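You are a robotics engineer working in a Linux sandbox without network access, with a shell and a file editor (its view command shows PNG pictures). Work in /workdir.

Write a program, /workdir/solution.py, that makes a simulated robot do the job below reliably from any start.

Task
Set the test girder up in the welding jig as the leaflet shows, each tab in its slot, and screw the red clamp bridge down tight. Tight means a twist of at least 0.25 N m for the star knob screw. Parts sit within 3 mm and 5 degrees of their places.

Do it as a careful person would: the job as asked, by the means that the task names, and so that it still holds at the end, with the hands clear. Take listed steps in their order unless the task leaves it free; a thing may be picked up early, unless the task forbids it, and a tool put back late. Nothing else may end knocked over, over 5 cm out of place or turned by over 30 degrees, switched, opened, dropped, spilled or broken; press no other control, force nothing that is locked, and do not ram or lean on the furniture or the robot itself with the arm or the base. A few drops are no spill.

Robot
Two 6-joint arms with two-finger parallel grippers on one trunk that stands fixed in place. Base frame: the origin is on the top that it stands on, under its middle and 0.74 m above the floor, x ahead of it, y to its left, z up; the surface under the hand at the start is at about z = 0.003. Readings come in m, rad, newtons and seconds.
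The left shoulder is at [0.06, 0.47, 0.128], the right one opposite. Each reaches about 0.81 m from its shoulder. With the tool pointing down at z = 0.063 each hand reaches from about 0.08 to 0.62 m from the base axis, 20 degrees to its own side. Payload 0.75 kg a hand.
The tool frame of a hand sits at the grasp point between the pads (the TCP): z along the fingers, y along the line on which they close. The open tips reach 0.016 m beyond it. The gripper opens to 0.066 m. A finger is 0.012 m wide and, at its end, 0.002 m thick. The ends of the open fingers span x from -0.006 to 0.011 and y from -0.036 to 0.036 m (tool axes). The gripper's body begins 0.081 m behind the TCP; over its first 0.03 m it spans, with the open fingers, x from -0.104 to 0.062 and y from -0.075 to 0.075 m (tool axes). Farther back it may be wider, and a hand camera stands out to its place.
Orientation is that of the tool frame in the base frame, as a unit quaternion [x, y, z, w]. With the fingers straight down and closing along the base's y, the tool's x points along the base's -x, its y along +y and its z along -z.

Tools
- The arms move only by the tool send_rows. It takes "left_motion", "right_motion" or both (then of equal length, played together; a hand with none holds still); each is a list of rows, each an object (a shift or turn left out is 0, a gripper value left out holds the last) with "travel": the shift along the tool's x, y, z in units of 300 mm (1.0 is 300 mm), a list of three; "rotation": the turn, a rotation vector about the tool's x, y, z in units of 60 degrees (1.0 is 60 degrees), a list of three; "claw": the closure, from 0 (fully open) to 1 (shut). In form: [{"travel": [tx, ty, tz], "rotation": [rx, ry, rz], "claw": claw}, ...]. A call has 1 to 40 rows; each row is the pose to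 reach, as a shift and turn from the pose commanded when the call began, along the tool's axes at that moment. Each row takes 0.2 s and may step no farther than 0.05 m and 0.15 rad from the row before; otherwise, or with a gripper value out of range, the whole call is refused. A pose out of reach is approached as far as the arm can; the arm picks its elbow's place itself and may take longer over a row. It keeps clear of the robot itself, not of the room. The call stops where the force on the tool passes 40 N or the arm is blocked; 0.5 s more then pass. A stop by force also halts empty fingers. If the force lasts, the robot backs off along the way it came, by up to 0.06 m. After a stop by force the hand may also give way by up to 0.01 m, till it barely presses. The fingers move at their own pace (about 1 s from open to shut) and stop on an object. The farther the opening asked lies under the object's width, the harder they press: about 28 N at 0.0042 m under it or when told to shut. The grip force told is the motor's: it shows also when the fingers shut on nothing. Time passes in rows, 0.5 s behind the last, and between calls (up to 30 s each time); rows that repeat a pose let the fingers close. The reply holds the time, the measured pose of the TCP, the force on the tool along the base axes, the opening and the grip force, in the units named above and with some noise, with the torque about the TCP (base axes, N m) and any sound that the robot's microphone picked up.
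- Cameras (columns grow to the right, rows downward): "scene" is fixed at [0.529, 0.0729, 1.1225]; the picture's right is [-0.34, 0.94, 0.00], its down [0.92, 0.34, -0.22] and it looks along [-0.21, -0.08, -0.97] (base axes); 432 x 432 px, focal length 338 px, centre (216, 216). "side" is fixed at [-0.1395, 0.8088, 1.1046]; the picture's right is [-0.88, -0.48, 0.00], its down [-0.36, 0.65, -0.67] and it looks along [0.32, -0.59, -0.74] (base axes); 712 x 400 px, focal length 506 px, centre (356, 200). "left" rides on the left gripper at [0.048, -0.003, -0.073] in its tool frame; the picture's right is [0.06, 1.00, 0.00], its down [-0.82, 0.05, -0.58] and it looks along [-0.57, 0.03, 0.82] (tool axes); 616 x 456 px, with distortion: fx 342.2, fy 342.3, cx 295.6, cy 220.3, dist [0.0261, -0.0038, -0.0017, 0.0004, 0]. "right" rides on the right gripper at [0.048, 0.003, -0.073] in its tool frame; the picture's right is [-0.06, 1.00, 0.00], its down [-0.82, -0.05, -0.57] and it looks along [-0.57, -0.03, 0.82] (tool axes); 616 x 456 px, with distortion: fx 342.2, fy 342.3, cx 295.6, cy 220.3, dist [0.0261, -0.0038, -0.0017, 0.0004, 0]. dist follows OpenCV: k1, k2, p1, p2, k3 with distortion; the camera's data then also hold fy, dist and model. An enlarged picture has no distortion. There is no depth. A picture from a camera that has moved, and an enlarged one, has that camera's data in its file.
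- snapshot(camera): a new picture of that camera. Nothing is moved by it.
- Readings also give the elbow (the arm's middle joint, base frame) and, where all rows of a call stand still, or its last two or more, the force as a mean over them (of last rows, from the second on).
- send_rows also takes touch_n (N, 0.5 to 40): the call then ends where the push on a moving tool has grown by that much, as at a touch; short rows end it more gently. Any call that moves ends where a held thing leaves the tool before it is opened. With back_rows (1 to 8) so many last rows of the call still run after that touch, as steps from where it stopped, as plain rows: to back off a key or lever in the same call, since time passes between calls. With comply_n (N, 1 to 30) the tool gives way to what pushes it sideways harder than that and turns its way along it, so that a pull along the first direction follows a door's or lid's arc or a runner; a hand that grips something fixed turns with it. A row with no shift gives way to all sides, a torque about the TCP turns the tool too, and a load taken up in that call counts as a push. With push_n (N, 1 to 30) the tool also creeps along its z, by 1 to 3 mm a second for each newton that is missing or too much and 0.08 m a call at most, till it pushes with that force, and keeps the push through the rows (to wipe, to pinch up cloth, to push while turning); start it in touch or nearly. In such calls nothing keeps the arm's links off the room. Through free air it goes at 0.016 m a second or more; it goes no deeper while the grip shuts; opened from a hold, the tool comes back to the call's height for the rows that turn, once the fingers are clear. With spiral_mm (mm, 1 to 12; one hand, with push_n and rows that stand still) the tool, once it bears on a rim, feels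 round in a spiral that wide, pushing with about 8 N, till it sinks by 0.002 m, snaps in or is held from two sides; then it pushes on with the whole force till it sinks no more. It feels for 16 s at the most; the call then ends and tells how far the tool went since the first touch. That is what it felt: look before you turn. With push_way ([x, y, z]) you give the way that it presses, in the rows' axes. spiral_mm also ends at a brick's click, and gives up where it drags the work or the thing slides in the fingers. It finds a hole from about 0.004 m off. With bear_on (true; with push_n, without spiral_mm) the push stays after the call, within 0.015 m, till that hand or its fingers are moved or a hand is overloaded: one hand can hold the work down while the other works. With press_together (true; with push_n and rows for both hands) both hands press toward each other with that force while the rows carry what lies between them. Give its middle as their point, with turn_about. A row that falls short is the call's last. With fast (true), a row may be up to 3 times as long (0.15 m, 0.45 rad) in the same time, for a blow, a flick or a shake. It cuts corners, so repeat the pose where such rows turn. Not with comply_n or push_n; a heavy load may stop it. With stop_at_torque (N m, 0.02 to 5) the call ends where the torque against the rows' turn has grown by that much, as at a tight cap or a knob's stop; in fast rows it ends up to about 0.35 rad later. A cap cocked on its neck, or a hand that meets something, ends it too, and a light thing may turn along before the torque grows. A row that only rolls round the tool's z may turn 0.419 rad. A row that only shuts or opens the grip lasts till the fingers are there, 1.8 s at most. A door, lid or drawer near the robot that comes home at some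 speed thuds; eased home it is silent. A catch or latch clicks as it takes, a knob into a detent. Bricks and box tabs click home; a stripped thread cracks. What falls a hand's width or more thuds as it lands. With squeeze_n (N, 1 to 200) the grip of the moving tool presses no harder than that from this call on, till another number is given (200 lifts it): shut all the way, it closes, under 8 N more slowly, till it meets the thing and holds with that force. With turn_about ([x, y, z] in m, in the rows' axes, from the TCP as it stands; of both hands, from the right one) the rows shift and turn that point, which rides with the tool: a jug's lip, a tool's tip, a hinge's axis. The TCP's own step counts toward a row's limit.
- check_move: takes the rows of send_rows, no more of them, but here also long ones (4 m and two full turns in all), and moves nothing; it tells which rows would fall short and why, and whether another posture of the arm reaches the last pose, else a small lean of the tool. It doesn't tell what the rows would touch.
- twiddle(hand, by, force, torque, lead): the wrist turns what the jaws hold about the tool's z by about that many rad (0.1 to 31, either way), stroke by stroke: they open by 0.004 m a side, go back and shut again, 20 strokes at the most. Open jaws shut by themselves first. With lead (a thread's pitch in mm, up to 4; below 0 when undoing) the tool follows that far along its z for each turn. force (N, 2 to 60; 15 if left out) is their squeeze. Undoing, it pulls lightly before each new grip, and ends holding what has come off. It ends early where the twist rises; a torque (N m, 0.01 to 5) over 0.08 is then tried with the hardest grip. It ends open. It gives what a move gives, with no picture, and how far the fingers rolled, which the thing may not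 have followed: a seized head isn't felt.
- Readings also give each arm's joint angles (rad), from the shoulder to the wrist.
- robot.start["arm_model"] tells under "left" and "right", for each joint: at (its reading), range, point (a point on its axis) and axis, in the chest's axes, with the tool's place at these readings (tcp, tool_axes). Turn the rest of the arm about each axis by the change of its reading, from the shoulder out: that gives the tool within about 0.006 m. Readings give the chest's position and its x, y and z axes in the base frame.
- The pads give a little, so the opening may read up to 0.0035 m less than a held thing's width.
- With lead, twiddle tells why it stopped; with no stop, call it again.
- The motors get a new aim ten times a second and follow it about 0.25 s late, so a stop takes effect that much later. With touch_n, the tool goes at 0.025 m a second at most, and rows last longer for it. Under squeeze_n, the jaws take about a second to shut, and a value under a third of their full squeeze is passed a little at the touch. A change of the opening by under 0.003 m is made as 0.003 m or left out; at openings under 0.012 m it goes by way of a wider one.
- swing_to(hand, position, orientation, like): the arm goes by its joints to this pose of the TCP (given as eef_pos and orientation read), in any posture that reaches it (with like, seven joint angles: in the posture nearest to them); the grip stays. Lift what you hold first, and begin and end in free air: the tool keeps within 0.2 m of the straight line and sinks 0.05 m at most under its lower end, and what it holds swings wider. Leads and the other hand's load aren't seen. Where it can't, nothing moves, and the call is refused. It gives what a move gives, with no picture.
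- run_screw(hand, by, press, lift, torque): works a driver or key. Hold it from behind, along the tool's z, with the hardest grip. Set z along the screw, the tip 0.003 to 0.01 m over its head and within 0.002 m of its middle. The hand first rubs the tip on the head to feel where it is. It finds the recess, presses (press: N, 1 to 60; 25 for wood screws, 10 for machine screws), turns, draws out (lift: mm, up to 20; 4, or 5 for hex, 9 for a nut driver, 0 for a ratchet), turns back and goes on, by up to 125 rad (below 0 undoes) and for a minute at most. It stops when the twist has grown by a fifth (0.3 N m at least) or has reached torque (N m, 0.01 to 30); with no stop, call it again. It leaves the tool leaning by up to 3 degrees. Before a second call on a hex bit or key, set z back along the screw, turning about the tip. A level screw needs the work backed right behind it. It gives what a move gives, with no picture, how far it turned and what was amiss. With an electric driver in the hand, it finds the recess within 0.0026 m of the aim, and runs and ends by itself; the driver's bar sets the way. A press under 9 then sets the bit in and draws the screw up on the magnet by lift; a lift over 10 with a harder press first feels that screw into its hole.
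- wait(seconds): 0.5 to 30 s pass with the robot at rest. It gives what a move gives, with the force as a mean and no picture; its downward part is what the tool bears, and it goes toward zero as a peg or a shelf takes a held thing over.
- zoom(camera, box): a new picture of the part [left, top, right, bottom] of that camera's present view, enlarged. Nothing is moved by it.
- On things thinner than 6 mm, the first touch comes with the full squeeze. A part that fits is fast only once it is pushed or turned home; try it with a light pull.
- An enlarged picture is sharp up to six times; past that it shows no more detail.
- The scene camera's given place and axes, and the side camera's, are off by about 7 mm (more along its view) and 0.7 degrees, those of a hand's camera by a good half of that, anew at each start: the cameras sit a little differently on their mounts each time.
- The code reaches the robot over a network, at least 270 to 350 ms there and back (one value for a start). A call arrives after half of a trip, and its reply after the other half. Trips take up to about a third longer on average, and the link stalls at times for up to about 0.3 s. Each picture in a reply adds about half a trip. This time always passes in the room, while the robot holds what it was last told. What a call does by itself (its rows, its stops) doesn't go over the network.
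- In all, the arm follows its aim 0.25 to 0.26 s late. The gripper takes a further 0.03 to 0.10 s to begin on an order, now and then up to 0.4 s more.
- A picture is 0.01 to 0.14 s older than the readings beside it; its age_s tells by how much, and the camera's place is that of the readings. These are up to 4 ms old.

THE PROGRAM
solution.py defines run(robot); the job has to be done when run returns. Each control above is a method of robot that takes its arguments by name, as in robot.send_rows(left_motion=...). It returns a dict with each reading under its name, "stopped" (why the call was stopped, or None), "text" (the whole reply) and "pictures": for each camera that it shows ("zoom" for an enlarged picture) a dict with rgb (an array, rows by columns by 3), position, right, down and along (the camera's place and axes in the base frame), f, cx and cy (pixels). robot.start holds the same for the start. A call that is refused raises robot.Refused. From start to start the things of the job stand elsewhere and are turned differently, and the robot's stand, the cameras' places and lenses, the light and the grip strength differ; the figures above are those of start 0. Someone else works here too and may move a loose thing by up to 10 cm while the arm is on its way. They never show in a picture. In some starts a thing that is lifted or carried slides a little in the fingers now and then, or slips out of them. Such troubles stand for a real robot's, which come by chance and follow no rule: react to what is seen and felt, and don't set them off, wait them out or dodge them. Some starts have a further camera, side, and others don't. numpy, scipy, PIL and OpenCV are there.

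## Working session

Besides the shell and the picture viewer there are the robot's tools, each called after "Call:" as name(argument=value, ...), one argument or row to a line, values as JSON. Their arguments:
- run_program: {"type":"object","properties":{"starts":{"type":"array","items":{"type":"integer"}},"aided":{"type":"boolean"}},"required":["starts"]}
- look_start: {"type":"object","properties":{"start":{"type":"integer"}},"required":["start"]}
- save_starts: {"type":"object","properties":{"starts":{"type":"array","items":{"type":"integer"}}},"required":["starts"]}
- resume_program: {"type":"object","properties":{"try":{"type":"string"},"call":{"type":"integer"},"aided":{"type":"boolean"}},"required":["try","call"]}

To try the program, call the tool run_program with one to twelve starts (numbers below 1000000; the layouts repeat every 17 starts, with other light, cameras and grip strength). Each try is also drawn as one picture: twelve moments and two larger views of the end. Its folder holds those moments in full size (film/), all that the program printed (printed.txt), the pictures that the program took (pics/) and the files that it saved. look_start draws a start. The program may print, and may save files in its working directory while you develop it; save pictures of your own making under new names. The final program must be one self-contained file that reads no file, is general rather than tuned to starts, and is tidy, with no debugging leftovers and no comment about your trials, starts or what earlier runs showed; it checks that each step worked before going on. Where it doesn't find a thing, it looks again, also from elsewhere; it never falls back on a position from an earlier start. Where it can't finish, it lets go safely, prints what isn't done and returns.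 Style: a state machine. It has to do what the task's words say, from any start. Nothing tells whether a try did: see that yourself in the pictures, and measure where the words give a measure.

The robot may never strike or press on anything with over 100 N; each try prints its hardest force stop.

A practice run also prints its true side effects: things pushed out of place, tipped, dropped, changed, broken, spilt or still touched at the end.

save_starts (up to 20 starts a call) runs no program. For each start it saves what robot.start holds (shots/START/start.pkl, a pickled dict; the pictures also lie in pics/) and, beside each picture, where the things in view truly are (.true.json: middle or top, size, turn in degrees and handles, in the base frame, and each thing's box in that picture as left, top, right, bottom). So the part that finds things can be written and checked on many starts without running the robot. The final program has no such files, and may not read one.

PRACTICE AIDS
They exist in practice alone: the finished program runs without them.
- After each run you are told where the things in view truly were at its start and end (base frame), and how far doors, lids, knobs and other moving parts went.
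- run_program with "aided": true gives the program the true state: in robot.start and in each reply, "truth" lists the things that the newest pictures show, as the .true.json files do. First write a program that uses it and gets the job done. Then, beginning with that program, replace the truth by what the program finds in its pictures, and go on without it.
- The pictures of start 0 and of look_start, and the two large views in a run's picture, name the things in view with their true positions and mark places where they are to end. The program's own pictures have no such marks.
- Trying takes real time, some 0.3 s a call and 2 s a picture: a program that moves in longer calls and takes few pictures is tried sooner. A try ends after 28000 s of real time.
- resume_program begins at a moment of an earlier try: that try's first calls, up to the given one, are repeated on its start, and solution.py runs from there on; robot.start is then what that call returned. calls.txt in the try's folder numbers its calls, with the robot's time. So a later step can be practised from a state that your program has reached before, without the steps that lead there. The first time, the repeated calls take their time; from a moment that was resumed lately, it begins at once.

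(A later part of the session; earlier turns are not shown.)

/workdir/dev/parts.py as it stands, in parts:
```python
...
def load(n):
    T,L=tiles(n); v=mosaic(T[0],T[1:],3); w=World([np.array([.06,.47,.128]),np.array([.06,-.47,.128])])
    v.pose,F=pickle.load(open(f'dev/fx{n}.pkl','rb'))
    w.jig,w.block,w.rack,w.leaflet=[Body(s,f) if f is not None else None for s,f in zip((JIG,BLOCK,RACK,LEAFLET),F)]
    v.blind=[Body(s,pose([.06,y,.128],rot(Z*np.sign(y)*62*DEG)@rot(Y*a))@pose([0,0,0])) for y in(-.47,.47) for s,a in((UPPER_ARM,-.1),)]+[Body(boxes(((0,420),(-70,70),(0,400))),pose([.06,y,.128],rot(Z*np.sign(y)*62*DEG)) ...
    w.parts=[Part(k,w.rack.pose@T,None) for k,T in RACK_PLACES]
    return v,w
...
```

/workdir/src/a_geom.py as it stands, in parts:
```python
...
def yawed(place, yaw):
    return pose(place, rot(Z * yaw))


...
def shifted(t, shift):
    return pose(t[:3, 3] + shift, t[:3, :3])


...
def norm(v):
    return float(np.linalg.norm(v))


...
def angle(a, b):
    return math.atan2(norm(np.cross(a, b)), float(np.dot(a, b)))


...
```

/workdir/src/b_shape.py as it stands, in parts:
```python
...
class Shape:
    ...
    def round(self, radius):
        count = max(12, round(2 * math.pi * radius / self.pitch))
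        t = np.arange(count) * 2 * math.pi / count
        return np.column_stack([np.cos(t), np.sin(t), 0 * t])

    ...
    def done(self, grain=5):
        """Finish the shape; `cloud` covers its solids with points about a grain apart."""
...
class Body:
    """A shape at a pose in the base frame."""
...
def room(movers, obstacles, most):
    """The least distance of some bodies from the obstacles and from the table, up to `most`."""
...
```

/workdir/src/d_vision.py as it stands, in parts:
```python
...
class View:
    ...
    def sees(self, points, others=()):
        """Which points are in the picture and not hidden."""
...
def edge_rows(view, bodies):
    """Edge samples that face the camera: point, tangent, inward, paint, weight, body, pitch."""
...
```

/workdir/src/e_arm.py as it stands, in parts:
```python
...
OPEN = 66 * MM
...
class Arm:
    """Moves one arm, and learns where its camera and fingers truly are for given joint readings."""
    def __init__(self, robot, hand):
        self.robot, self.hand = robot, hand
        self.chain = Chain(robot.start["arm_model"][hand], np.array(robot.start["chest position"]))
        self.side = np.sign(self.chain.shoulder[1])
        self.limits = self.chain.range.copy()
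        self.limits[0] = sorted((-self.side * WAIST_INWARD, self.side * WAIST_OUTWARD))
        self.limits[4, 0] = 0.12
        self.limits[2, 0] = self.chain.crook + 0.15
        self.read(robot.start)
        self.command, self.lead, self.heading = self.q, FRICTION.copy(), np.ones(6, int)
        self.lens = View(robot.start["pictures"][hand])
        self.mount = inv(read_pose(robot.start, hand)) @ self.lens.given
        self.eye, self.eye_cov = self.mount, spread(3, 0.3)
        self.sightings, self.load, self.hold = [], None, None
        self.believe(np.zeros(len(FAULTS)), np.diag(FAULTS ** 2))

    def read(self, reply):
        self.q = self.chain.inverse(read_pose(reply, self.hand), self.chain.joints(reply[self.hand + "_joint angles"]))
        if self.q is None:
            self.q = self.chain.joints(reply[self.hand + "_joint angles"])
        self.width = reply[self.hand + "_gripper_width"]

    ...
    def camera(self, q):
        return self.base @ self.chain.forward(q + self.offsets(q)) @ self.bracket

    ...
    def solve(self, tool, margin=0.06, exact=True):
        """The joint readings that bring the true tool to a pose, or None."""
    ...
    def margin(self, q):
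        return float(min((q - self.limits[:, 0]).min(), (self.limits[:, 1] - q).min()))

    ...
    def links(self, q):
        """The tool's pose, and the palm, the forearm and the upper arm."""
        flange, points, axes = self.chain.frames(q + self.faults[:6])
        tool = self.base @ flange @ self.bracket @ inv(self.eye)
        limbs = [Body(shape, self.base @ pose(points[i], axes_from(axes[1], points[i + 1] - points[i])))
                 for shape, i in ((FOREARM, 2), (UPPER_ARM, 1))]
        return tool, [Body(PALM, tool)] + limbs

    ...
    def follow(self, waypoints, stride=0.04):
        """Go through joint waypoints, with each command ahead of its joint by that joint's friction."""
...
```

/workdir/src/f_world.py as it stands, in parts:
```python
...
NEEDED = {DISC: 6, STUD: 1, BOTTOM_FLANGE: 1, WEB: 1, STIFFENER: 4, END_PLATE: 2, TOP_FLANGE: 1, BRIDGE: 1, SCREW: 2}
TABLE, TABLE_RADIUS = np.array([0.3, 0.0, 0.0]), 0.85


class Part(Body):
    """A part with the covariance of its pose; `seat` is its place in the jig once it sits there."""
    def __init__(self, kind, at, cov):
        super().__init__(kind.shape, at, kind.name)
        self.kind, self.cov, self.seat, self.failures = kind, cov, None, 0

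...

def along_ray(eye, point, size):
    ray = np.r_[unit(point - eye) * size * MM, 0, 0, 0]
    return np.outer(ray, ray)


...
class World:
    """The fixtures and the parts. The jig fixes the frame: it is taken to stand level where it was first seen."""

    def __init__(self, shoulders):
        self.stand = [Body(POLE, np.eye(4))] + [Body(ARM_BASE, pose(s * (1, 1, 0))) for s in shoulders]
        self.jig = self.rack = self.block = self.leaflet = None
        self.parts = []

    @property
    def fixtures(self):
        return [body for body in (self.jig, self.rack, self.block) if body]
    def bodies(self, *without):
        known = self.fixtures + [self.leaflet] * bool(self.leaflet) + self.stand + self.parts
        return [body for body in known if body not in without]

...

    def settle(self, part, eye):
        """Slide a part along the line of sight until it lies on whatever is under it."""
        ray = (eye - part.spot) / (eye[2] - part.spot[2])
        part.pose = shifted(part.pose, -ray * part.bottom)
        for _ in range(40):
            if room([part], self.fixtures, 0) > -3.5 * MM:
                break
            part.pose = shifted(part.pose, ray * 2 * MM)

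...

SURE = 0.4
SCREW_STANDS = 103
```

View /workdir/dev/im20.png

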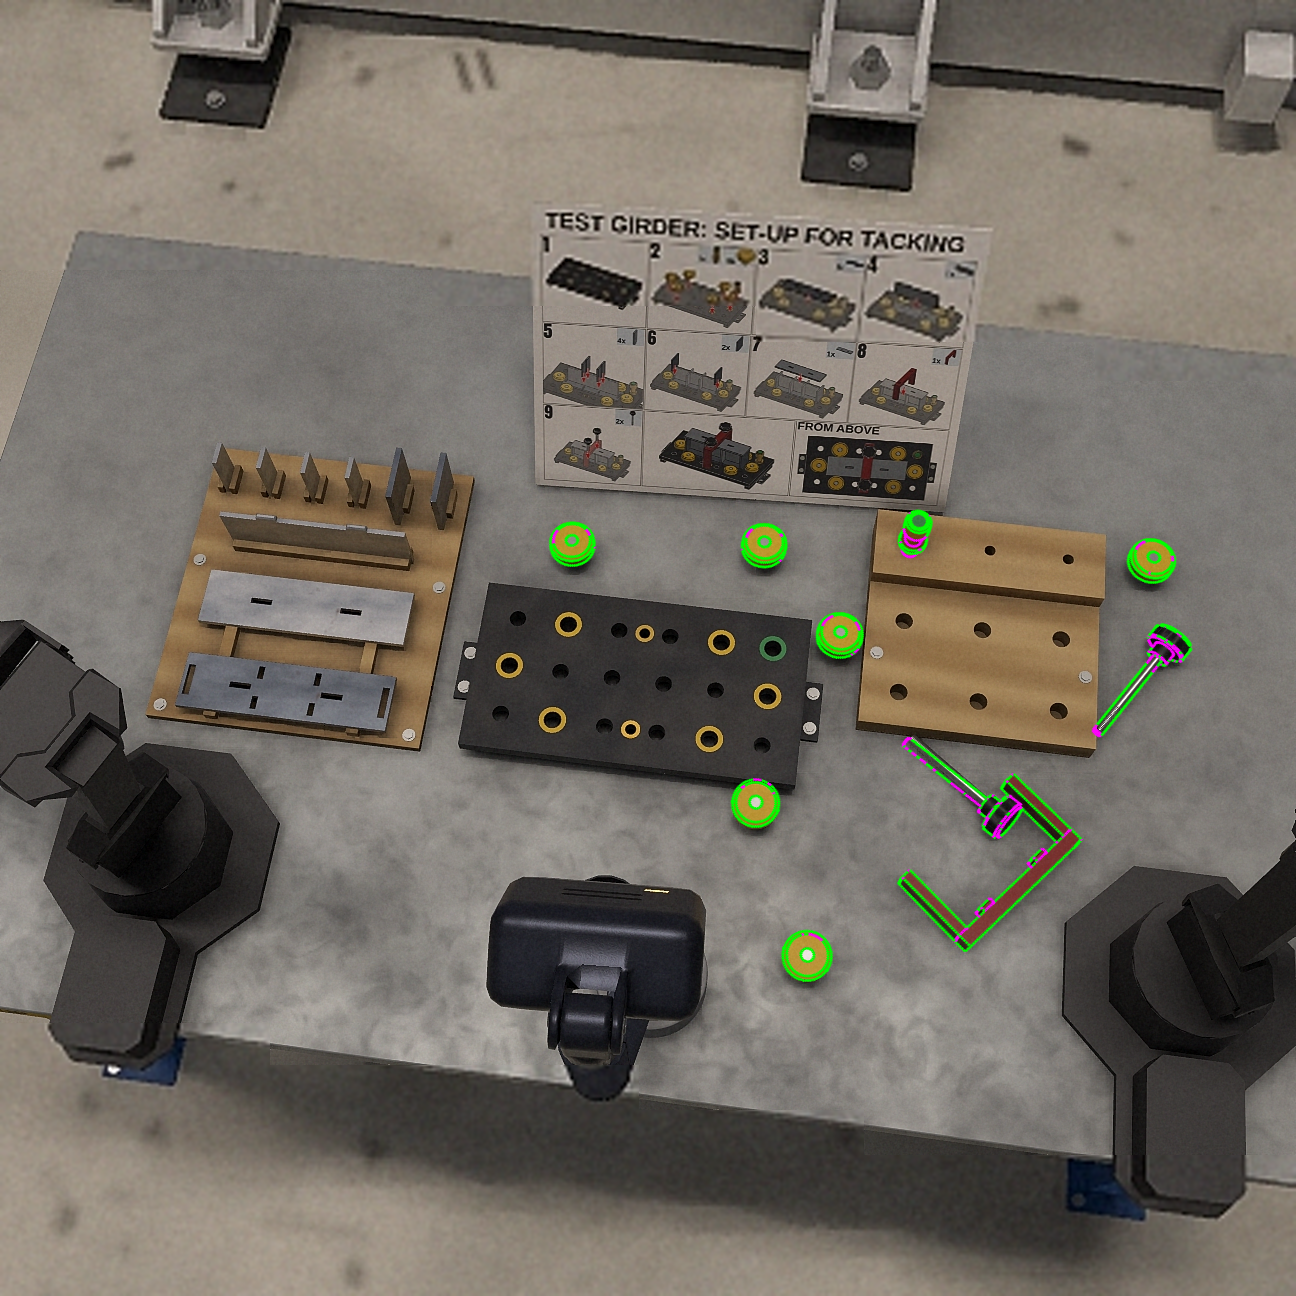

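```bash
cd /workdir; cat > src/g_plan.py <<'EOF'
from f_world import *  # dev
from scipy.sparse.csgraph import dijkstra

# ---------------------------------------------------------------- ways through the air

LEVERS = np.array([0.7, 0.7, 0.5, 0.25, 0.3, 0.15])


def clearance(arm, q, obstacles, most, width=None):
    """How far an arm with what it holds is from the obstacles and from itself, up to `most`."""
    *hand, forearm, upper = arm.bodies(q, width)
    most = room([forearm, upper], [body for body in obstacles if body is not arm.foot], most)
    return room(hand, obstacles + [upper], most)


def route(arm, goal, obstacles, keep):
    """Joint waypoints to the goal that stay `keep` from the obstacles, less near both ends; None if none is found."""
    ends = [(q, clearance(arm, q, obstacles, keep)) for q in (arm.q, goal)]
    if ends[1][1] < 2 * MM:
        return None

    def spare(q):
        needed = min(keep, *(room_there - 3 * MM + 0.15 * norm((q - end) * LEVERS) for end, room_there in ends))
        return clearance(arm, q, obstacles, needed + 50 * MM) - needed

    def free(a, b):
        share, length = 0.0, np.abs(b - a) @ LEVERS + 1e-9
        while share < 1:
            left = spare(a + (b - a) * share)
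            if left < 0:
                return False
            share += (left + 8 * MM) / length
        return True

    def raised(q, by):
        return q - np.array([0, by, 0, 0, -by * (q[4] < 1.5), 0])

    rng, known = np.random.default_rng(0), {}
    nodes = [arm.q, goal]
    fresh = [raised(q, by) for q in (arm.q, goal, (arm.q + goal) / 2) for by in (0.12, 0.3, 0.55)]
    fresh += [arm.solve(arm.tool(q) @ pose(-Z * back)) for q in (arm.q, goal) for back in (0.05, 0.12)]
    for _ in range(4):
        nodes += [q for q in fresh if q is not None and arm.margin(q) > 0.03 and spare(q) > 0]
        scaled = np.array(nodes) * LEVERS
        lengths = np.linalg.norm(scaled[:, None] - scaled, axis=2) + 0.04
        for _ in range(60):
            for (i, j), is_free in known.items():
                lengths[i, j] = lengths[j, i] = lengths[i, j] * is_free
            before = dijkstra(lengths, indices=1, return_predecessors=True)[1]
            if before[0] < 0:
                break
            path = [0]
            while path[-1] != 1:
                path.append(before[path[-1]])
            for leg in zip(path, path[1:]):
                if leg not in known:
                    known[leg] = free(nodes[leg[0]], nodes[leg[1]])
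                if not known[leg]:
                    break
            else:
                return [nodes[i] for i in path[1:]]
        fresh = [raised(arm.q + (goal - arm.q) * rng.random(), 0.6 * rng.random()) + rng.normal(size=6) * 0.3
                 for _ in range(20)]
    return None


# ---------------------------------------------------------------- places to look from

def outlooks(arm, target, distances, elevations, rolls=(0, 180)):
    """Joint readings at which the hand's camera has the target between and beyond the fingers."""
    out = []
    for distance, elevation, azimuth, roll in itertools.product(distances, elevations, range(0, 360, 20), rolls):
        turn = rot(Z * azimuth * DEG) @ rot(Y * (90 + elevation) * DEG)
        eye = target - turn[:, 2] * distance
        turn = turn @ rot(Z * roll * DEG) @ rot(Y * 24 * DEG)
        q = arm.solve(pose(eye - turn @ arm.eye[:3, 3], turn), 0.12, False)
        if q is not None and abs(q[3]) < 2:
            out.append(q)
    return out


def vantage(arm, options, merit, subject, obstacles, keep, hiders=None):
    """Of the options with room for the arm, the best by its merit times the share of the subject in sight."""
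    best, lens = (0, None), arm.lens
    for bound, q in sorted(((merit(q), q) for q in options), key=lambda entry: -entry[0]):
        if bound <= best[0]:
            break
        if clearance(arm, q, obstacles, keep, OPEN) >= keep:
            lens.pose = arm.camera(q)
            lens.blind = arm.fingers(lens.pose @ inv(arm.eye), OPEN)
            points = edge_rows(lens, [subject])[:, :3]
            points = points[::len(points) // 60 + 1]
            share = lens.sees(points, obstacles if hiders is None else hiders).mean()
            best = max(best, (bound * min(1.0, share / 0.75) ** 2, q), key=lambda entry: entry[0])
    return best[1]


# ---------------------------------------------------------------- picking and placing

class Stance:
    """One arm at a part with one grip: how wide it opens, how far it backs off and how far it lifts."""

    def __init__(self, arm, grip, twin, at, q):
        self.arm, self.grip, self.twin, self.q = arm, grip, twin, q
        self.tool = at @ twin @ grip.tool
        self.cost = grip.cost / 2 + 0.05 / arm.margin(q) + 0.2 * q[3] ** 2 + 0.03 * q[5] ** 2
        self.opening = self.back = self.rise = None

    def vet(self, body, obstacles, slack):
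        """Work out the ways in and out; returns what tight room adds to the cost, or None where there is none."""
        arm, tool, width = self.arm, self.tool, self.grip.width
        if room(arm.fingers(tool, width), obstacles, 0) < -slack or not self.arm_fits(tool, obstacles + [body]):
            return None
        for play in np.array([9, 6, 4, 2.5]) * MM:
            self.opening = min(OPEN, width + 2 * play)
            self.back = self.way_out(body, obstacles, slack, play / 3)
            if self.back:
                break
        else:
            return None
        for self.rise in np.arange(20, 150, 10) * MM:
            lifted = shifted(tool, Z * self.rise)
            fingers = arm.fingers(lifted, width)
            if room(fingers, obstacles, 2 * MM) < 2 * MM - slack or not self.arm_fits(lifted, obstacles):
                return None
            if room(fingers + [Body(body.shape, shifted(body.pose, Z * self.rise))], obstacles, 13 * MM) > 12 * MM:
                return (9 * MM / play - 1) * 0.6
        return None

    def arm_fits(self, tool, obstacles):
        q = self.arm.solve(tool, 0.04, False)
        if q is None or np.abs(q - self.q).max() > 1:
            return False
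        palm, *limbs = self.arm.links(q)[1]
        return (room([palm], obstacles + limbs[1:], 8 * MM) >= 8 * MM
                and room(limbs, [body for body in obstacles if body is not self.arm.foot], 12 * MM) >= 12 * MM)

    def way_out(self, body, obstacles, slack, needed):
        """How far the open hand backs off till it is well clear, or None."""
        for back in np.array([0, 8, 18, 30, 45, 60, 80, 100]) * MM:
            tool = self.tool @ pose(-Z * back)
            free = room(self.arm.fingers(shifted(tool, Z * (3 * MM + slack)), self.opening), obstacles, 16 * MM)
            own = room(self.arm.fingers(tool, self.opening), [body], 16 * MM) if back else 0
            if free < needed or own < 0 or (back > 40 * MM and not self.arm_fits(tool, obstacles + [body])):
                return None
            if back > 40 * MM and min(free, own) > 15 * MM:
                return back
        return None


class Site:
    """A pose of a part, with the stances for it; they are vetted only when they are asked for."""

    def __init__(self, kind, at, holds, obstacles, seat=None, slack=0.3 * MM):
        self.body, self.obstacles, self.seat, self.slack = Body(kind.shape, at), obstacles, seat, slack
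        self.options, self.vetted = {}, {}
        for arm, grip in holds:
            if norm(at[:3, 3] - arm.chain.shoulder) < 0.85:
                tools = [(twin, at @ twin @ grip.tool) for twin in kind.twins]
                joints = [(twin, arm.solve(tool, exact=False)) for twin, tool in tools if tool[2, 2] < 0.1]
                stances = [Stance(arm, grip, twin, at, q) for twin, q in joints if q is not None]
                if stances:
                    self.options[arm, grip] = sorted(stances, key=lambda stance: stance.cost)

    def stance(self, hold):
        if hold not in self.vetted:
            best = None
            for stance in self.options.get(hold, ()):
                if best and stance.cost >= best.cost:
                    break
                extra = stance.vet(self.body, self.obstacles, self.slack)
                if extra is not None:
                    stance.cost += extra
                    best = stance if not best or stance.cost < best.cost else best
            self.vetted[hold] = best
        return self.vetted[hold]


class Move:
    """One carrying of a part by one arm to a seat; `cost` includes the moves that have to follow."""

    def __init__(self, part, pick, place, seat, cost):
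        self.part, self.pick, self.place, self.seat, self.cost = part, pick, place, seat, cost


def cheapest_move(part, start, end, limit=math.inf):
    """The cheapest move between two sites, or None where there is none under the limit."""
    best = None
    bounds = {hold: start.options[hold][0].cost + end.options[hold][0].cost + part.failures.count(hold)
              for hold in start.options if hold in end.options}
    for hold in sorted(bounds, key=bounds.get):
        if bounds[hold] >= limit:
            break
        if end.stance(hold) and start.stance(hold):
            cost = start.stance(hold).cost + end.stance(hold).cost + part.failures.count(hold)
            if cost < limit:
                best, limit = Move(part, start.stance(hold), end.stance(hold), end.seat, cost), cost
    return best


class Planner:
    """Chooses the next move: straight to a seat, by way of berths, or to get a thing out of the way."""

    RELAY = 4

    def __init__(self, world, arms):
        self.world, self.arms = world, arms

    def site(self, part, seat=None, without=(), holds=None, slack=0.3 * MM):
        """Where a part lies, or a seat for it; it has no stances while a loose thing is in the part's own way."""
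        at, obstacles = seat.pose if seat else part.pose, self.world.bodies(part, *without)
        loose = [other for other in self.world.parts if not other.seat and other in obstacles]
        passage = [Body(part.shape, shifted(at, Z * height * MM)) for height in (0 if seat else 8, 16, 30)]
        if any(body.distance(other, 0) < (0 if seat else -2.5 * MM) for body in passage for other in loose):
            holds = []
        elif holds is None:
            holds = list(itertools.product(self.arms, part.kind.grips))
        return Site(part.kind, at, holds, obstacles, seat, slack)

    def direct(self, parts, seats, without=()):
        best, ends = None, {}
        for part in parts:
            start = self.site(part, None, without)
            for seat in seats:
                near = norm(part.place - seat.pose[:3, 3]) < 0.15
                if near or seat not in ends:
                    end = self.site(part, seat, without)
                    ends.update({} if near else {seat: end})
                best = cheapest_move(part, start, end if near else ends[seat], best.cost if best else math.inf) or best
        return best

    def relayed(self, part, seat, without=()):
        """The first of two or three moves that bring a part to a seat."""
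        start, end = self.site(part, None, without), self.site(part, seat, without)
        if not any(map(start.stance, start.options)) or not any(map(end.stance, end.options)):
            return None
        firsts, lasts, best = [], [], None
        for berth in self.world.berths(part, seat.pose[:3, 3]):
            if best and berth.cost + self.RELAY + 1 > best.cost:
                break
            site = self.site(part, berth, without)
            first, last = cheapest_move(part, start, site), cheapest_move(part, site, end)
            if first and last:
                first.cost += last.cost + berth.cost + self.RELAY
                best = first if not best or first.cost < best.cost else best
            elif first or last:
                (firsts if first else lasts).append((site, first or last))
        if best:
            return best
        firsts, lasts = (sorted(legs, key=lambda leg: leg[0].seat.cost + leg[1].cost)[:8] for legs in (firsts, lasts))
        for (one, first), (two, last) in itertools.product(firsts, lasts):
            middle = cheapest_move(part, one, two)
            if middle:
                first.cost += middle.cost + last.cost + one.seat.cost + two.seat.cost + 2 * self.RELAY
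                return first
        return None

    def toward(self, parts, seats, without=()):
        """The cheapest first move of one of the parts toward one of the seats."""
        best = self.direct(parts, seats, without)
        if best and best.cost < self.RELAY + 3:
            return best
        pairs = sorted(itertools.product(parts, seats), key=lambda pair: norm(pair[0].place - pair[1].pose[:3, 3]))
        for part, seat in pairs:
            move = self.relayed(part, seat, without)
            if move:
                return best if best and best.cost < move.cost else move
        return best

    def aside(self, part, holds=None):
        """The cheapest move of a part to a berth off the jig."""
        start, best = self.site(part, holds=holds), None
        for berth in self.world.berths(part, part.place):
            if berth.on is not self.world.jig and (not best or berth.cost < best.cost):
                move = cheapest_move(part, start, self.site(part, berth, holds=holds))
                if move:
                    move.cost += berth.cost
                    best = move if not best or move.cost < best.cost else best
        return best

    def next_move(self, seats):
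        loose = [part for part in self.world.parts if not part.seat]
        parts = [part for part in loose if part.kind is seats[0].kind]
        move = self.toward(parts, seats)
        if move:
            return move
        wanted = parts + [Body(seat.kind.shape, shifted(seat.pose, Z * 30 * MM)) for seat in seats]
        gaps = {other: min(other.distance(body, 0.1) for body in wanted + [self.world.jig] if body is not other)
                for other in loose}
        for other in sorted(gaps, key=gaps.get)[:4]:
            if gaps[other] < 0.1 and self.toward([part for part in parts if part is not other], seats, [other]):
                move = self.aside(other)
                if move:
                    return move
        return None
EOF
python - <<'EOF'
import re
p='/workdir/src/f_world.py'; s=open(p).read()
s=s.replace('''TABLE, TABLE_RADIUS = np.array([0.3, 0.0, 0.0]), 0.85
''','''TABLE, TABLE_RADIUS = np.array([0.3, 0.0, 0.0]), 0.85
SURE = 0.4
SCREW_STANDS = 103
''')
s=s[:s.rindex('\n\nSURE = 0.4')]
s=s.replace('self.kind, self.cov, self.seat, self.failures = kind, cov, None, 0','self.kind, self.cov, self.seat, self.failures = kind, cov, None, []')
s=s.replace('''def along_ray(''','''class Seat:
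    """A place for a part on a body, or on the table; on its way in, the part is lined up at each of the `gates`."""

    def __init__(self, kind, on, local, gates=(), cost=0.0):
        self.kind, self.on, self.local, self.cost = kind, on, local, cost
        self.gates = [np.array(gate, float) * MM for gate in gates]

    @property
    def pose(self):
        return self.local if self.on is None else self.on.pose @ self.local


def along_ray(''')
s=s.replace('''    def __init__(self, shoulders):
        self.stand = [Body(POLE, np.eye(4))] + [Body(ARM_BASE, pose(s * (1, 1, 0))) for s in shoulders]
''','''    def __init__(self, feet):
        self.stand = [Body(POLE, np.eye(4))] + feet
''')
s=s.replace('''    def settle(self''','''    def berths(self, part, toward):
        """Free places where a part can wait on its way toward a point, the cheapest first."""
        kind, seats = part.kind, []
        if kind in (DISC, STUD):
            seats += [Seat(kind, self.jig, at(*hole), [(0, 0, 25)]) for hole in JIG_HOLES]
            seats += [Seat(kind, self.block, at(*hole), [(0, 0, 25)]) for hole in BLOCK_HOLES if self.block]
        elif kind is SCREW and self.block:
            seats += [Seat(kind, self.block, at(x, y, SCREW_STANDS), [(0, 0, 44)]) for x, y, _ in SCREW_HOLES]
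        elif self.rack:
            places = [place for owner, place in RACK_PLACES if owner is kind]
            places += [at(159, y, 10, ALONG) for y in (-65, 0, 65) if kind is STIFFENER]
            seats += [Seat(kind, self.rack, place, [(0, 0, 20)]) for place in places]
        others = [other for other in self.parts if other is not part]
        seats = [seat for seat in seats if all(Body(kind.shape, seat.pose).distance(o, 5 * MM) > 4 * MM for o in others)]
        rng, obstacles, spots = np.random.default_rng(len(part.failures)), self.bodies(part), []
        rests = [rest for rest, _ in kind.rests[:2] if kind is BRIDGE or abs(rest[2, 2]) < 0.2 or len(kind.rests) == 1]
        for _ in range(600 * bool(rests)):
            place = (rng.uniform(0.1, 0.5), rng.uniform(-0.42, 0.42) * rng.choice((0.3, 1)), 0)
            spot = yawed(place, rng.uniform(0, 2 * math.pi)) @ rests[rng.integers(3) // 2 % len(rests)]
            if len(spots) < 60 and room([Body(kind.shape, shifted(spot, Z * 20 * MM))], obstacles, 19 * MM) > 18 * MM \\
                    and all(Body(kind.shape, spot).distance(o, 19 * MM) > 18 * MM for o in obstacles):
                spots.append(Seat(kind, None, spot, cost=1.5))
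        for seat in seats + spots:
            seat.cost += norm(seat.pose[:3, 3] - toward) + norm(seat.pose[:3, 3] - part.place)
        return sorted((seat for seat in seats + spots if norm(seat.pose[:3, 3] - part.place) > 20 * MM),
                      key=lambda seat: seat.cost)

    def open_seats(self):
        """The empty seats of the leaflet's first step that is not done."""
        if not self.steps:
            self.steps = [[Seat(DISC, self.jig, at(*hole), [(0, 0, 25)]) for hole in DISC_HOLES],
                          [Seat(STUD, self.jig, at(*STUD_HOLE), [(0, 0, 25)])],
                          [Seat(BOTTOM_FLANGE, self.jig, at(), [(0, 0, 19)])],
                          [Seat(WEB, self.jig, at(z=6, turn=ALONG), [(0, 0, 10)])],
                          [Seat(STIFFENER, self.jig, at(x, y, 6), [(0, 0, 10)]) for x, y, *_ in STIFFENER_SLOTS],
                          [Seat(END_PLATE, self.jig, at(x, y, 6), [(0, 0, 10)]) for x, y, *_ in END_SLOTS],
                          [Seat(TOP_FLANGE, self.jig, at(z=66), [(0, 0, 10)])],
                          [Seat(BRIDGE, self.jig, at(), [(0, 0, 10)])],
                          [Seat(SCREW, self.jig, at(x, y, 96), [(0, 0, 90), (0, 0, 4)]) for x, y in INSERTS]]
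        taken = [part.seat for part in self.parts]
        return next(filter(None, ([seat for seat in step if seat not in taken] for step in self.steps)), [])

    def settle(self''')
s=s.replace('''        self.parts = []

    @property
    def fixtures''','''        self.parts, self.steps = [], []

    @property
    def fixtures''')
open(p,'w').write(s)
p='/workdir/src/e_arm.py'; s=open(p).read()
s=s.replace('''        self.limits = self.chain.range.copy()
''','''        self.foot = Body(ARM_BASE, pose(self.chain.shoulder * (1, 1, 0)))
        self.limits = self.chain.range.copy()
''')
open(p,'w').write(s)
EOF
cat > dev/plan_test.py <<'EOF'
import sys,pickle,time; sys.path[:0]=['/workdir/src','/workdir/dev']
from g_plan import *
np.set_printoptions(precision=2,suppress=True,linewidth=170)
class R: start=pickle.load(open('/workdir/shots/3/start.pkl','rb'))
KINDS={k.name:k for k in NEEDED}
def setup(n):
    arms=[Arm(R,h) for h in HANDS]; w=World([a.foot for a in arms])
    _,F=pickle.load(open(f'/workdir/dev/fx{n}.pkl','rb'))
    w.jig,w.block,w.rack,w.leaflet=[Body(s,f,nm) for s,f,nm in zip((JIG,BLOCK,RACK,LEAFLET),F,('jig','block','rack','leaflet'))]
    w.parts=[Part(KINDS[k],T,None) for k,T in pickle.load(open(f'/workdir/dev/pt{n}.pkl','rb'))]
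    for p in list(w.parts):
        if p.kind in (DISC,SCREW) and p.merit_ok if hasattr(p,'merit_ok') else False: pass
    return arms,w
def lean(s): return np.degrees(angle(s.tool[:3,2],-Z))
if __name__=='__main__':
  for n in map(int,sys.argv[1:]):
    arms,w=setup(n); P=Planner(w,arms); out=[]; T0=time.time()
    for it in range(40):
        seats=w.open_seats()
        if not seats: break
        if not [p for p in w.parts if p.kind is seats[0].kind and not p.seat]:
            p=Part(seats[0].kind,seats[0].pose,None); p.seat=seats[0]; w.parts.append(p); continue
        t=time.time(); m=P.next_move(seats)
        if not m:
            p=[p for p in w.parts if p.kind is seats[0].kind and not p.seat][0]
            out.append('NOPLAN:%s@%s(%ds)'%(p.name[:6],(p.spot*1000).round(),time.time()-t)); p.pose=seats[0].pose; p.seat=seats[0]; continue
        final=m.seat in seats
        out.append('%s%s:%s%.1f[%d,%d|%d,%d]%s'%(m.part.name.split()[-1][:4],'' if final else '>'+(m.seat.on.name if m.seat.on else 'table'),m.pick.arm.hand[0].upper(),m.cost,lean(m.pick),lean(m.place),(m.pick.opening-m.pick.grip.width)*500,(m.place.opening-m.pick.grip.width)*500,'(%ds)'%(time.time()-t) if time.time()-t>4 else ''))
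        m.part.pose=m.seat.pose; m.part.seat=m.seat if final else None
    print(n,'L%d'%(n%17),round(time.time()-T0),' '.join(out),flush=True)
EOF
export OMP_NUM_THREADS=1 OPENBLAS_NUM_THREADS=1; timeout 500 python dev/plan_test.py 20 19
```

```text
20 L3 19 disc:R0.2[0,0|9,9] disc:L0.2[0,0|9,9] disc:R0.3[0,0|9,9] disc:R0.4[9,10|9,9] disc:R0.9[9,20|9,9] disc:R2.0[42,49|9,9] stud:R0.2[0,0|9,9] flan:L0.3[0,0|5,5] web:L0.3[0,0|9,9] stif:L0.3[0,0|9,9] stif:L0.3[0,0|9,9] stif:L0.4[0,0|9,9] stif:L0.5[0,0|9,9] plat:L0.3[0,0|5,5] plat:L0.4[10,10|5,5] flan:L0.3[0,0|5,5] NOPLAN:clamp @[ 121. -344.   13.](14s) scre:R0.9[40,40|9,9] scre:R2.7[36,59|6,9]
19 L2 4 disc:R0.2[9,0|9,9] disc:L0.3[10,10|9,9] disc:R0.3[9,10|9,9] disc:R0.5[10,10|9,9] disc:R1.2[29,29|9,9] disc:R1.3[27,29|9,9] stud:R0.2[0,0|9,9] flan:L0.3[0,0|5,5] web:L0.3[0,0|9,9] stif:L0.2[0,0|9,9] stif:L0.3[0,0|9,9] stif:L0.4[0,0|9,9] stif:L0.4[0,0|9,9] plat:L0.2[0,0|5,5] plat:L0.4[10,10|5,5] flan:L0.3[0,0|5,5] brid:R0.7[12,10|9,9] scre:R1.0[41,40|9,9] scre:R3.1[23,70|6,9]
```

```bash
cd /workdir; export OMP_NUM_THREADS=1 OPENBLAS_NUM_THREADS=1; (timeout 550 python dev/plan_test.py 17 18 21 22 23 24 25 > dev/o1.txt 2>&1 &  timeout 550 python dev/plan_test.py 26 27 28 29 30 31 32 > dev/o2.txt 2>&1; wait); cat dev/o1.txt dev/o2.txt | sed -E 's/[a-z]+:[LR]0\.[0-9]\[[0-9,|]*\] ?/./g'
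```

```text
17 L0 15 .....disc:R1.1[23,29|9,9] ......NOPLAN:stiffe@[450. 315.  39.](11s) ....scre:R1.5[54,29|9,9] NOPLAN:star k@[-107.  189.   23.](0s)
18 L1 4 .....disc:L1.6[38,40|9,9] ..........brid>table:R7.1[30,29|9,9] .scre:R1.6[35,50|9,9] NOPLAN:star k@[ -96. -407.   25.](0s)
21 L4 101 ....NOPLAN:stop d@[ 276. -309.   21.](56s) .flan:L1.0[20,20|5,5] web:L1.0[20,20|9,9] stif>rack:L5.4[0,0|9,9] .stif>rack:L5.5[0,0|9,9] .NOPLAN:stiffe@[401. 264.  39.](31s) NOPLAN:stiffe@[401. 309.  39.](9s) ..flan:L1.0[20,20|5,5] brid:R1.8[39,40|9,9] scre:R1.0[41,40|9,9] scre:R2.1[22,59|9,9]
22 L5 3 .....disc:R1.0[29,29|9,9] ..........brid:R3.0[9,10|9,9] scre:R1.6[30,50|9,9] scre:R1.9[37,50|9,9]
23 L6 31 ...disc:R1.2[36,29|9,9] NOPLAN:stop d@[412.   8.   8.](22s) NOPLAN:stop d@[390. 175.   9.](4s) ............scre:R4.3[15,82|4,9]
24 L7 4 .....disc:R1.2[29,29|9,9] ...........scre:R1.9[36,49|9,9] scre:R2.5[30,50|4,9]
25 L8 12 ....disc:R1.2[29,29|9,9] disc:R1.5[26,40|9,9] ..........brid>table:R6.9[9,10|9,9] .scre:R1.8[33,50|9,9] scre>block:R8.7[16,70|6,9](6s) scre:R1.2[40,40|9,9]
26 L9 20 .....disc:L1.0[24,29|9,9] ......NOPLAN:stiffe@[451. 310.  39.](12s) ...brid>table:R14.7[69,75|9,9] brid:R1.1[20,20|9,9] .scre:R1.6[32,50|9,9]
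27 L10 22 ...disc:L1.0[29,29|9,9] disc:R1.2[28,40|9,9] NOPLAN:stop d@[ 657. -144.   22.](7s) ..........brid>table:R7.2[30,29|9,9] .scre:R2.0[37,49|9,9] scre>block:R8.5[30,70|9,9](9s) scre:R1.4[40,40|9,9]
28 L11 6 .....disc:L1.5[42,50|9,9] ..........brid>table:R7.4[23,29|9,9] ..scre:L2.5[39,59|6,9]
29 L12 18 .....disc:R1.1[29,29|9,9] ..........brid>table:R7.1[10,10|9,9] .scre:R1.6[35,49|6,9] scre>block:R10.2[12,70|5,9](12s) .
30 L13 4 .....disc:L1.2[29,29|9,9] ..........brid:R1.0[20,20|9,9] scre:R1.6[38,50|9,9] scre:R2.4[25,59|9,9]
31 L14 4 ................brid:R1.0[8,10|9,9] scre:R1.8[48,40|9,9] scre:R2.7[37,59|6,9]
32 L15 23 ....disc:R1.2[25,29|9,9] NOPLAN:stop d@[-115.    7.   22.](0s) .flan:L1.0[29,29|5,5] ........brid>table:R20.4[68,75|9,9](4s) brid>table:R7.2[29,29|9,9] .scre>block:R11.0[20,70|5,9](11s) scre:R1.3[40,40|9,9] NOPLAN:star k@[ 490. -240.   20.](0s)
```

```bash
cd /workdir; cat > dev/why.py <<'EOF'
from plan_test import *
import collections
def why(site):
    cnt=collections.Counter()
    for hold,opts in site.options.items():
        for s in opts:
            last=[]
            def tr(f,e,a):
                if f.f_code.co_name in('vet','way_out','arm_fits'):
                    def loc(f,e,a):
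                        if e=='return' and not a and a!=0.0 or (e=='return' and a is False): last.append('%s:%d%s'%(f.f_code.co_name,f.f_lineno,'(b%d)'%(f.f_locals['back']*1000) if 'back' in f.f_locals else '(noik)' if f.f_locals.get('q',1) is None else ''))
                        return loc
                    return loc
            sys.settrace(tr); r=s.vet(site.body,site.obstacles,site.slack); sys.settrace(None)
            cnt[(hold[0].hand[0],hold[0] and site_kind.grips.index(hold[1]),'OK' if r is not None else ' '.join(last[-3:]))]+=1
    by=collections.defaultdict(list)
    for (h,g,r),c in cnt.items(): by[h,r].append(g)
    for k,v in sorted(by.items()): print('   ',k,v)
n=int(sys.argv[1]); arms,w=setup(n); P=Planner(w,arms)
w.parts=[p for p in w.parts if p.spot[0]>-0.03]
for it in range(40):
    seats=w.open_seats()
    if not seats: break
    parts=[p for p in w.parts if p.kind is seats[0].kind and not p.seat]
    if not parts:
        p=Part(seats[0].kind,seats[0].pose,None); p.seat=seats[0]; w.parts.append(p); continue
    m=P.next_move(seats)
    if not m or m.cost>float(sys.argv[2]):
        p=m.part if m else parts[0]; site_kind=p.kind; print(p.name,p.spot*1000,seats[0].local[:3,3]*1000, 'yaw',np.degrees(math.atan2(p.pose[1,0],p.pose[0,0])).round()); print(' start'); why(P.site(p)); print(' end'); why(P.site(p,seats[0])); break
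    m.part.pose=m.seat.pose; m.part.seat=m.seat if m.seat in seats else None
EOF
export OMP_NUM_THREADS=1 OPENBLAS_NUM_THREADS=1; grep -n "" src/g_plan.py | sed -n 104,150p | grep -n return | cut -c1-100; for n in 17 20 32; do python dev/why.py $n 12; done
```

```text
7:110:        """Work out the ways in and out; returns what tight room adds to the cost, or None whe
10:113:            return None
17:120:            return None
22:125:                return None
24:127:                return (9 * MM / play - 1) * 0.6
25:128:        return None
30:133:            return False
32:135:        return (room([palm], obstacles + limbs[1:], 8 * MM) >= 8 * MM
42:145:                return None
44:147:                return back
45:148:        return None
stiffener [449.77 314.74  39.5 ] [ 15.5 -28.    6. ] yaw 1.0
 start
    ('l', 'OK') [0, 1, 2, 3, 4, 5, 6, 7, 8, 9, 10, 11, 12, 13, 14, 15, 16, 17, 18, 19, 20, 21, 22, 23, 24, 25, 26, 27, 28, 29, 30, 31, 32, 33, 34, 35, 36, 37, 38, 39, 43, 44, 45, 50, 58, 59]
    ('l', 'arm_fits:133(noik) way_out:145(b45) vet:120') [0, 8, 9, 17]
    ('l', 'arm_fits:135 vet:113') [42, 46, 47, 51, 52, 57]
    ('l', 'vet:113') [28, 39, 43, 45, 46, 50, 51, 58]
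 end
    ('l', 'arm_fits:133(noik) vet:125') [4, 13]
    ('l', 'arm_fits:133(noik) way_out:145(b45) vet:120') [3, 5, 12, 14]
    ('l', 'vet:113') [2, 3, 4, 5, 6, 11, 12, 13, 14, 15, 18, 19, 20, 21, 22, 23, 24, 25, 26, 27, 28, 29, 30, 31, 32, 33, 34, 35, 36, 37, 38, 39, 42, 43, 44, 45, 46, 47, 50, 51, 52, 57, 58, 59]
    ('r', 'OK') [2, 3, 4, 5, 6, 11, 12, 13, 14, 15]
    ('r', 'arm_fits:133(noik) vet:125') [1, 7, 10, 16]
    ('r', 'arm_fits:133(noik) way_out:145(b45) vet:120') [0, 8, 9, 17]
    ('r', 'vet:113') [1, 2, 3, 4, 5, 6, 10, 11, 12, 13, 14, 15, 18, 19, 20, 21, 22, 23, 24, 25, 26, 27, 28, 29, 30, 31, 32, 33, 34, 35, 36, 37, 38, 39, 42, 43, 44, 45, 46, 47, 50, 51, 52, 57, 58, 59]
clamp bridge [ 121.24 -344.39   13.12] [0. 0. 0.] yaw -41.0
 start
    ('r', 'OK') [82, 84, 95, 96]
    ('r', 'arm_fits:135 vet:113') [34, 35, 36, 41, 42, 43, 72, 73, 83, 93, 94]
    ('r', 'vet:113') [0, 1, 2, 10, 11, 12, 13, 14, 15, 23, 24, 25, 26, 27, 28, 29, 30, 31, 32, 33, 44, 45, 54, 55, 56, 57, 58, 59, 67, 68, 69, 97]
 end
    ('l', 'OK') [3, 4, 5, 6, 7, 8, 9, 16, 17, 18, 19, 20, 21, 22, 46, 47, 48, 49, 50, 51, 52, 61, 62, 63, 64, 65, 66]
    ('l', 'arm_fits:133(noik) way_out:145(b45) vet:120') [1, 2, 10, 11, 14, 15, 23, 24, 45, 47, 53, 54, 59, 60, 67, 68]
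    ('l', 'arm_fits:135 vet:113') [72, 73, 74, 75, 78, 79, 80, 81, 86, 87, 88, 89, 92, 93, 94, 95]
    ('l', 'vet:113') [34, 35, 36, 37, 39, 40, 41, 42, 43]
    ('l', 'way_out:145(b8) way_out:145(b8) vet:120') [76, 77, 90, 91]
    ('r', 'OK') [5, 6, 7, 18, 19, 20, 48, 49, 50, 51, 62, 63, 64, 65]
    ('r', 'arm_fits:133(noik) way_out:145(b45) vet:120') [4, 5, 7, 17, 18, 20, 48, 51, 62, 65]
    ('r', 'arm_fits:135 vet:113') [72, 73, 74, 75, 78, 79, 80, 81, 86, 87, 88, 89, 92, 93, 94, 95]
    ('r', 'vet:113') [36, 37, 38, 39, 40, 41]
    ('r', 'way_out:145(b8) way_out:145(b8) vet:120') [76, 77, 90, 91]
clamp bridge [  73.05 -276.4    80.26] [0. 0. 0.] yaw 87.0
 start
    ('r', 'OK') [35, 73, 87]
    ('r', 'arm_fits:135 vet:113') [34, 42, 43, 74, 75, 76, 80, 81, 86, 91, 92, 93, 94, 95]
    ('r', 'arm_fits:135 way_out:145(b45) vet:120') [36, 37, 38, 40, 41]
    ('r', 'arm_fits:135 way_out:145(b60) vet:120') [39]
    ('r', 'way_out:145(b8) way_out:145(b8) vet:120') [77, 78, 79, 88, 89, 90]
 end
    ('l', 'OK') [1, 2, 3, 4, 5, 6, 7, 8, 9, 10, 11, 14, 15, 16, 17, 18, 19, 20, 21, 22, 23, 24, 45, 46, 47, 48, 49, 50, 51, 52, 53, 54, 55, 58, 59, 60, 61, 62, 63, 64, 65, 66, 67, 68, 69]
    ('l', 'arm_fits:133(noik) way_out:145(b45) vet:120') [3, 16, 56, 57]
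    ('l', 'arm_fits:133(noik) way_out:145(b60) vet:120') [0, 12, 13, 25]
    ('l', 'arm_fits:135 vet:113') [44, 72, 73, 74, 75, 78, 79, 80, 81, 87, 88, 89, 92, 93, 94, 95]
    ('l', 'vet:113') [34, 35, 36, 37, 38, 39, 40, 41, 42, 43]
    ('l', 'way_out:145(b8) way_out:145(b8) vet:120') [76, 77, 90, 91]
    ('r', 'arm_fits:135 vet:113') [72, 73, 74, 78, 79, 80, 81, 86, 87, 88, 89, 93, 94, 95]
    ('r', 'vet:113') [36, 37, 38, 39, 40, 41]
    ('r', 'way_out:145(b8) way_out:145(b8) vet:120') [77, 90]
```

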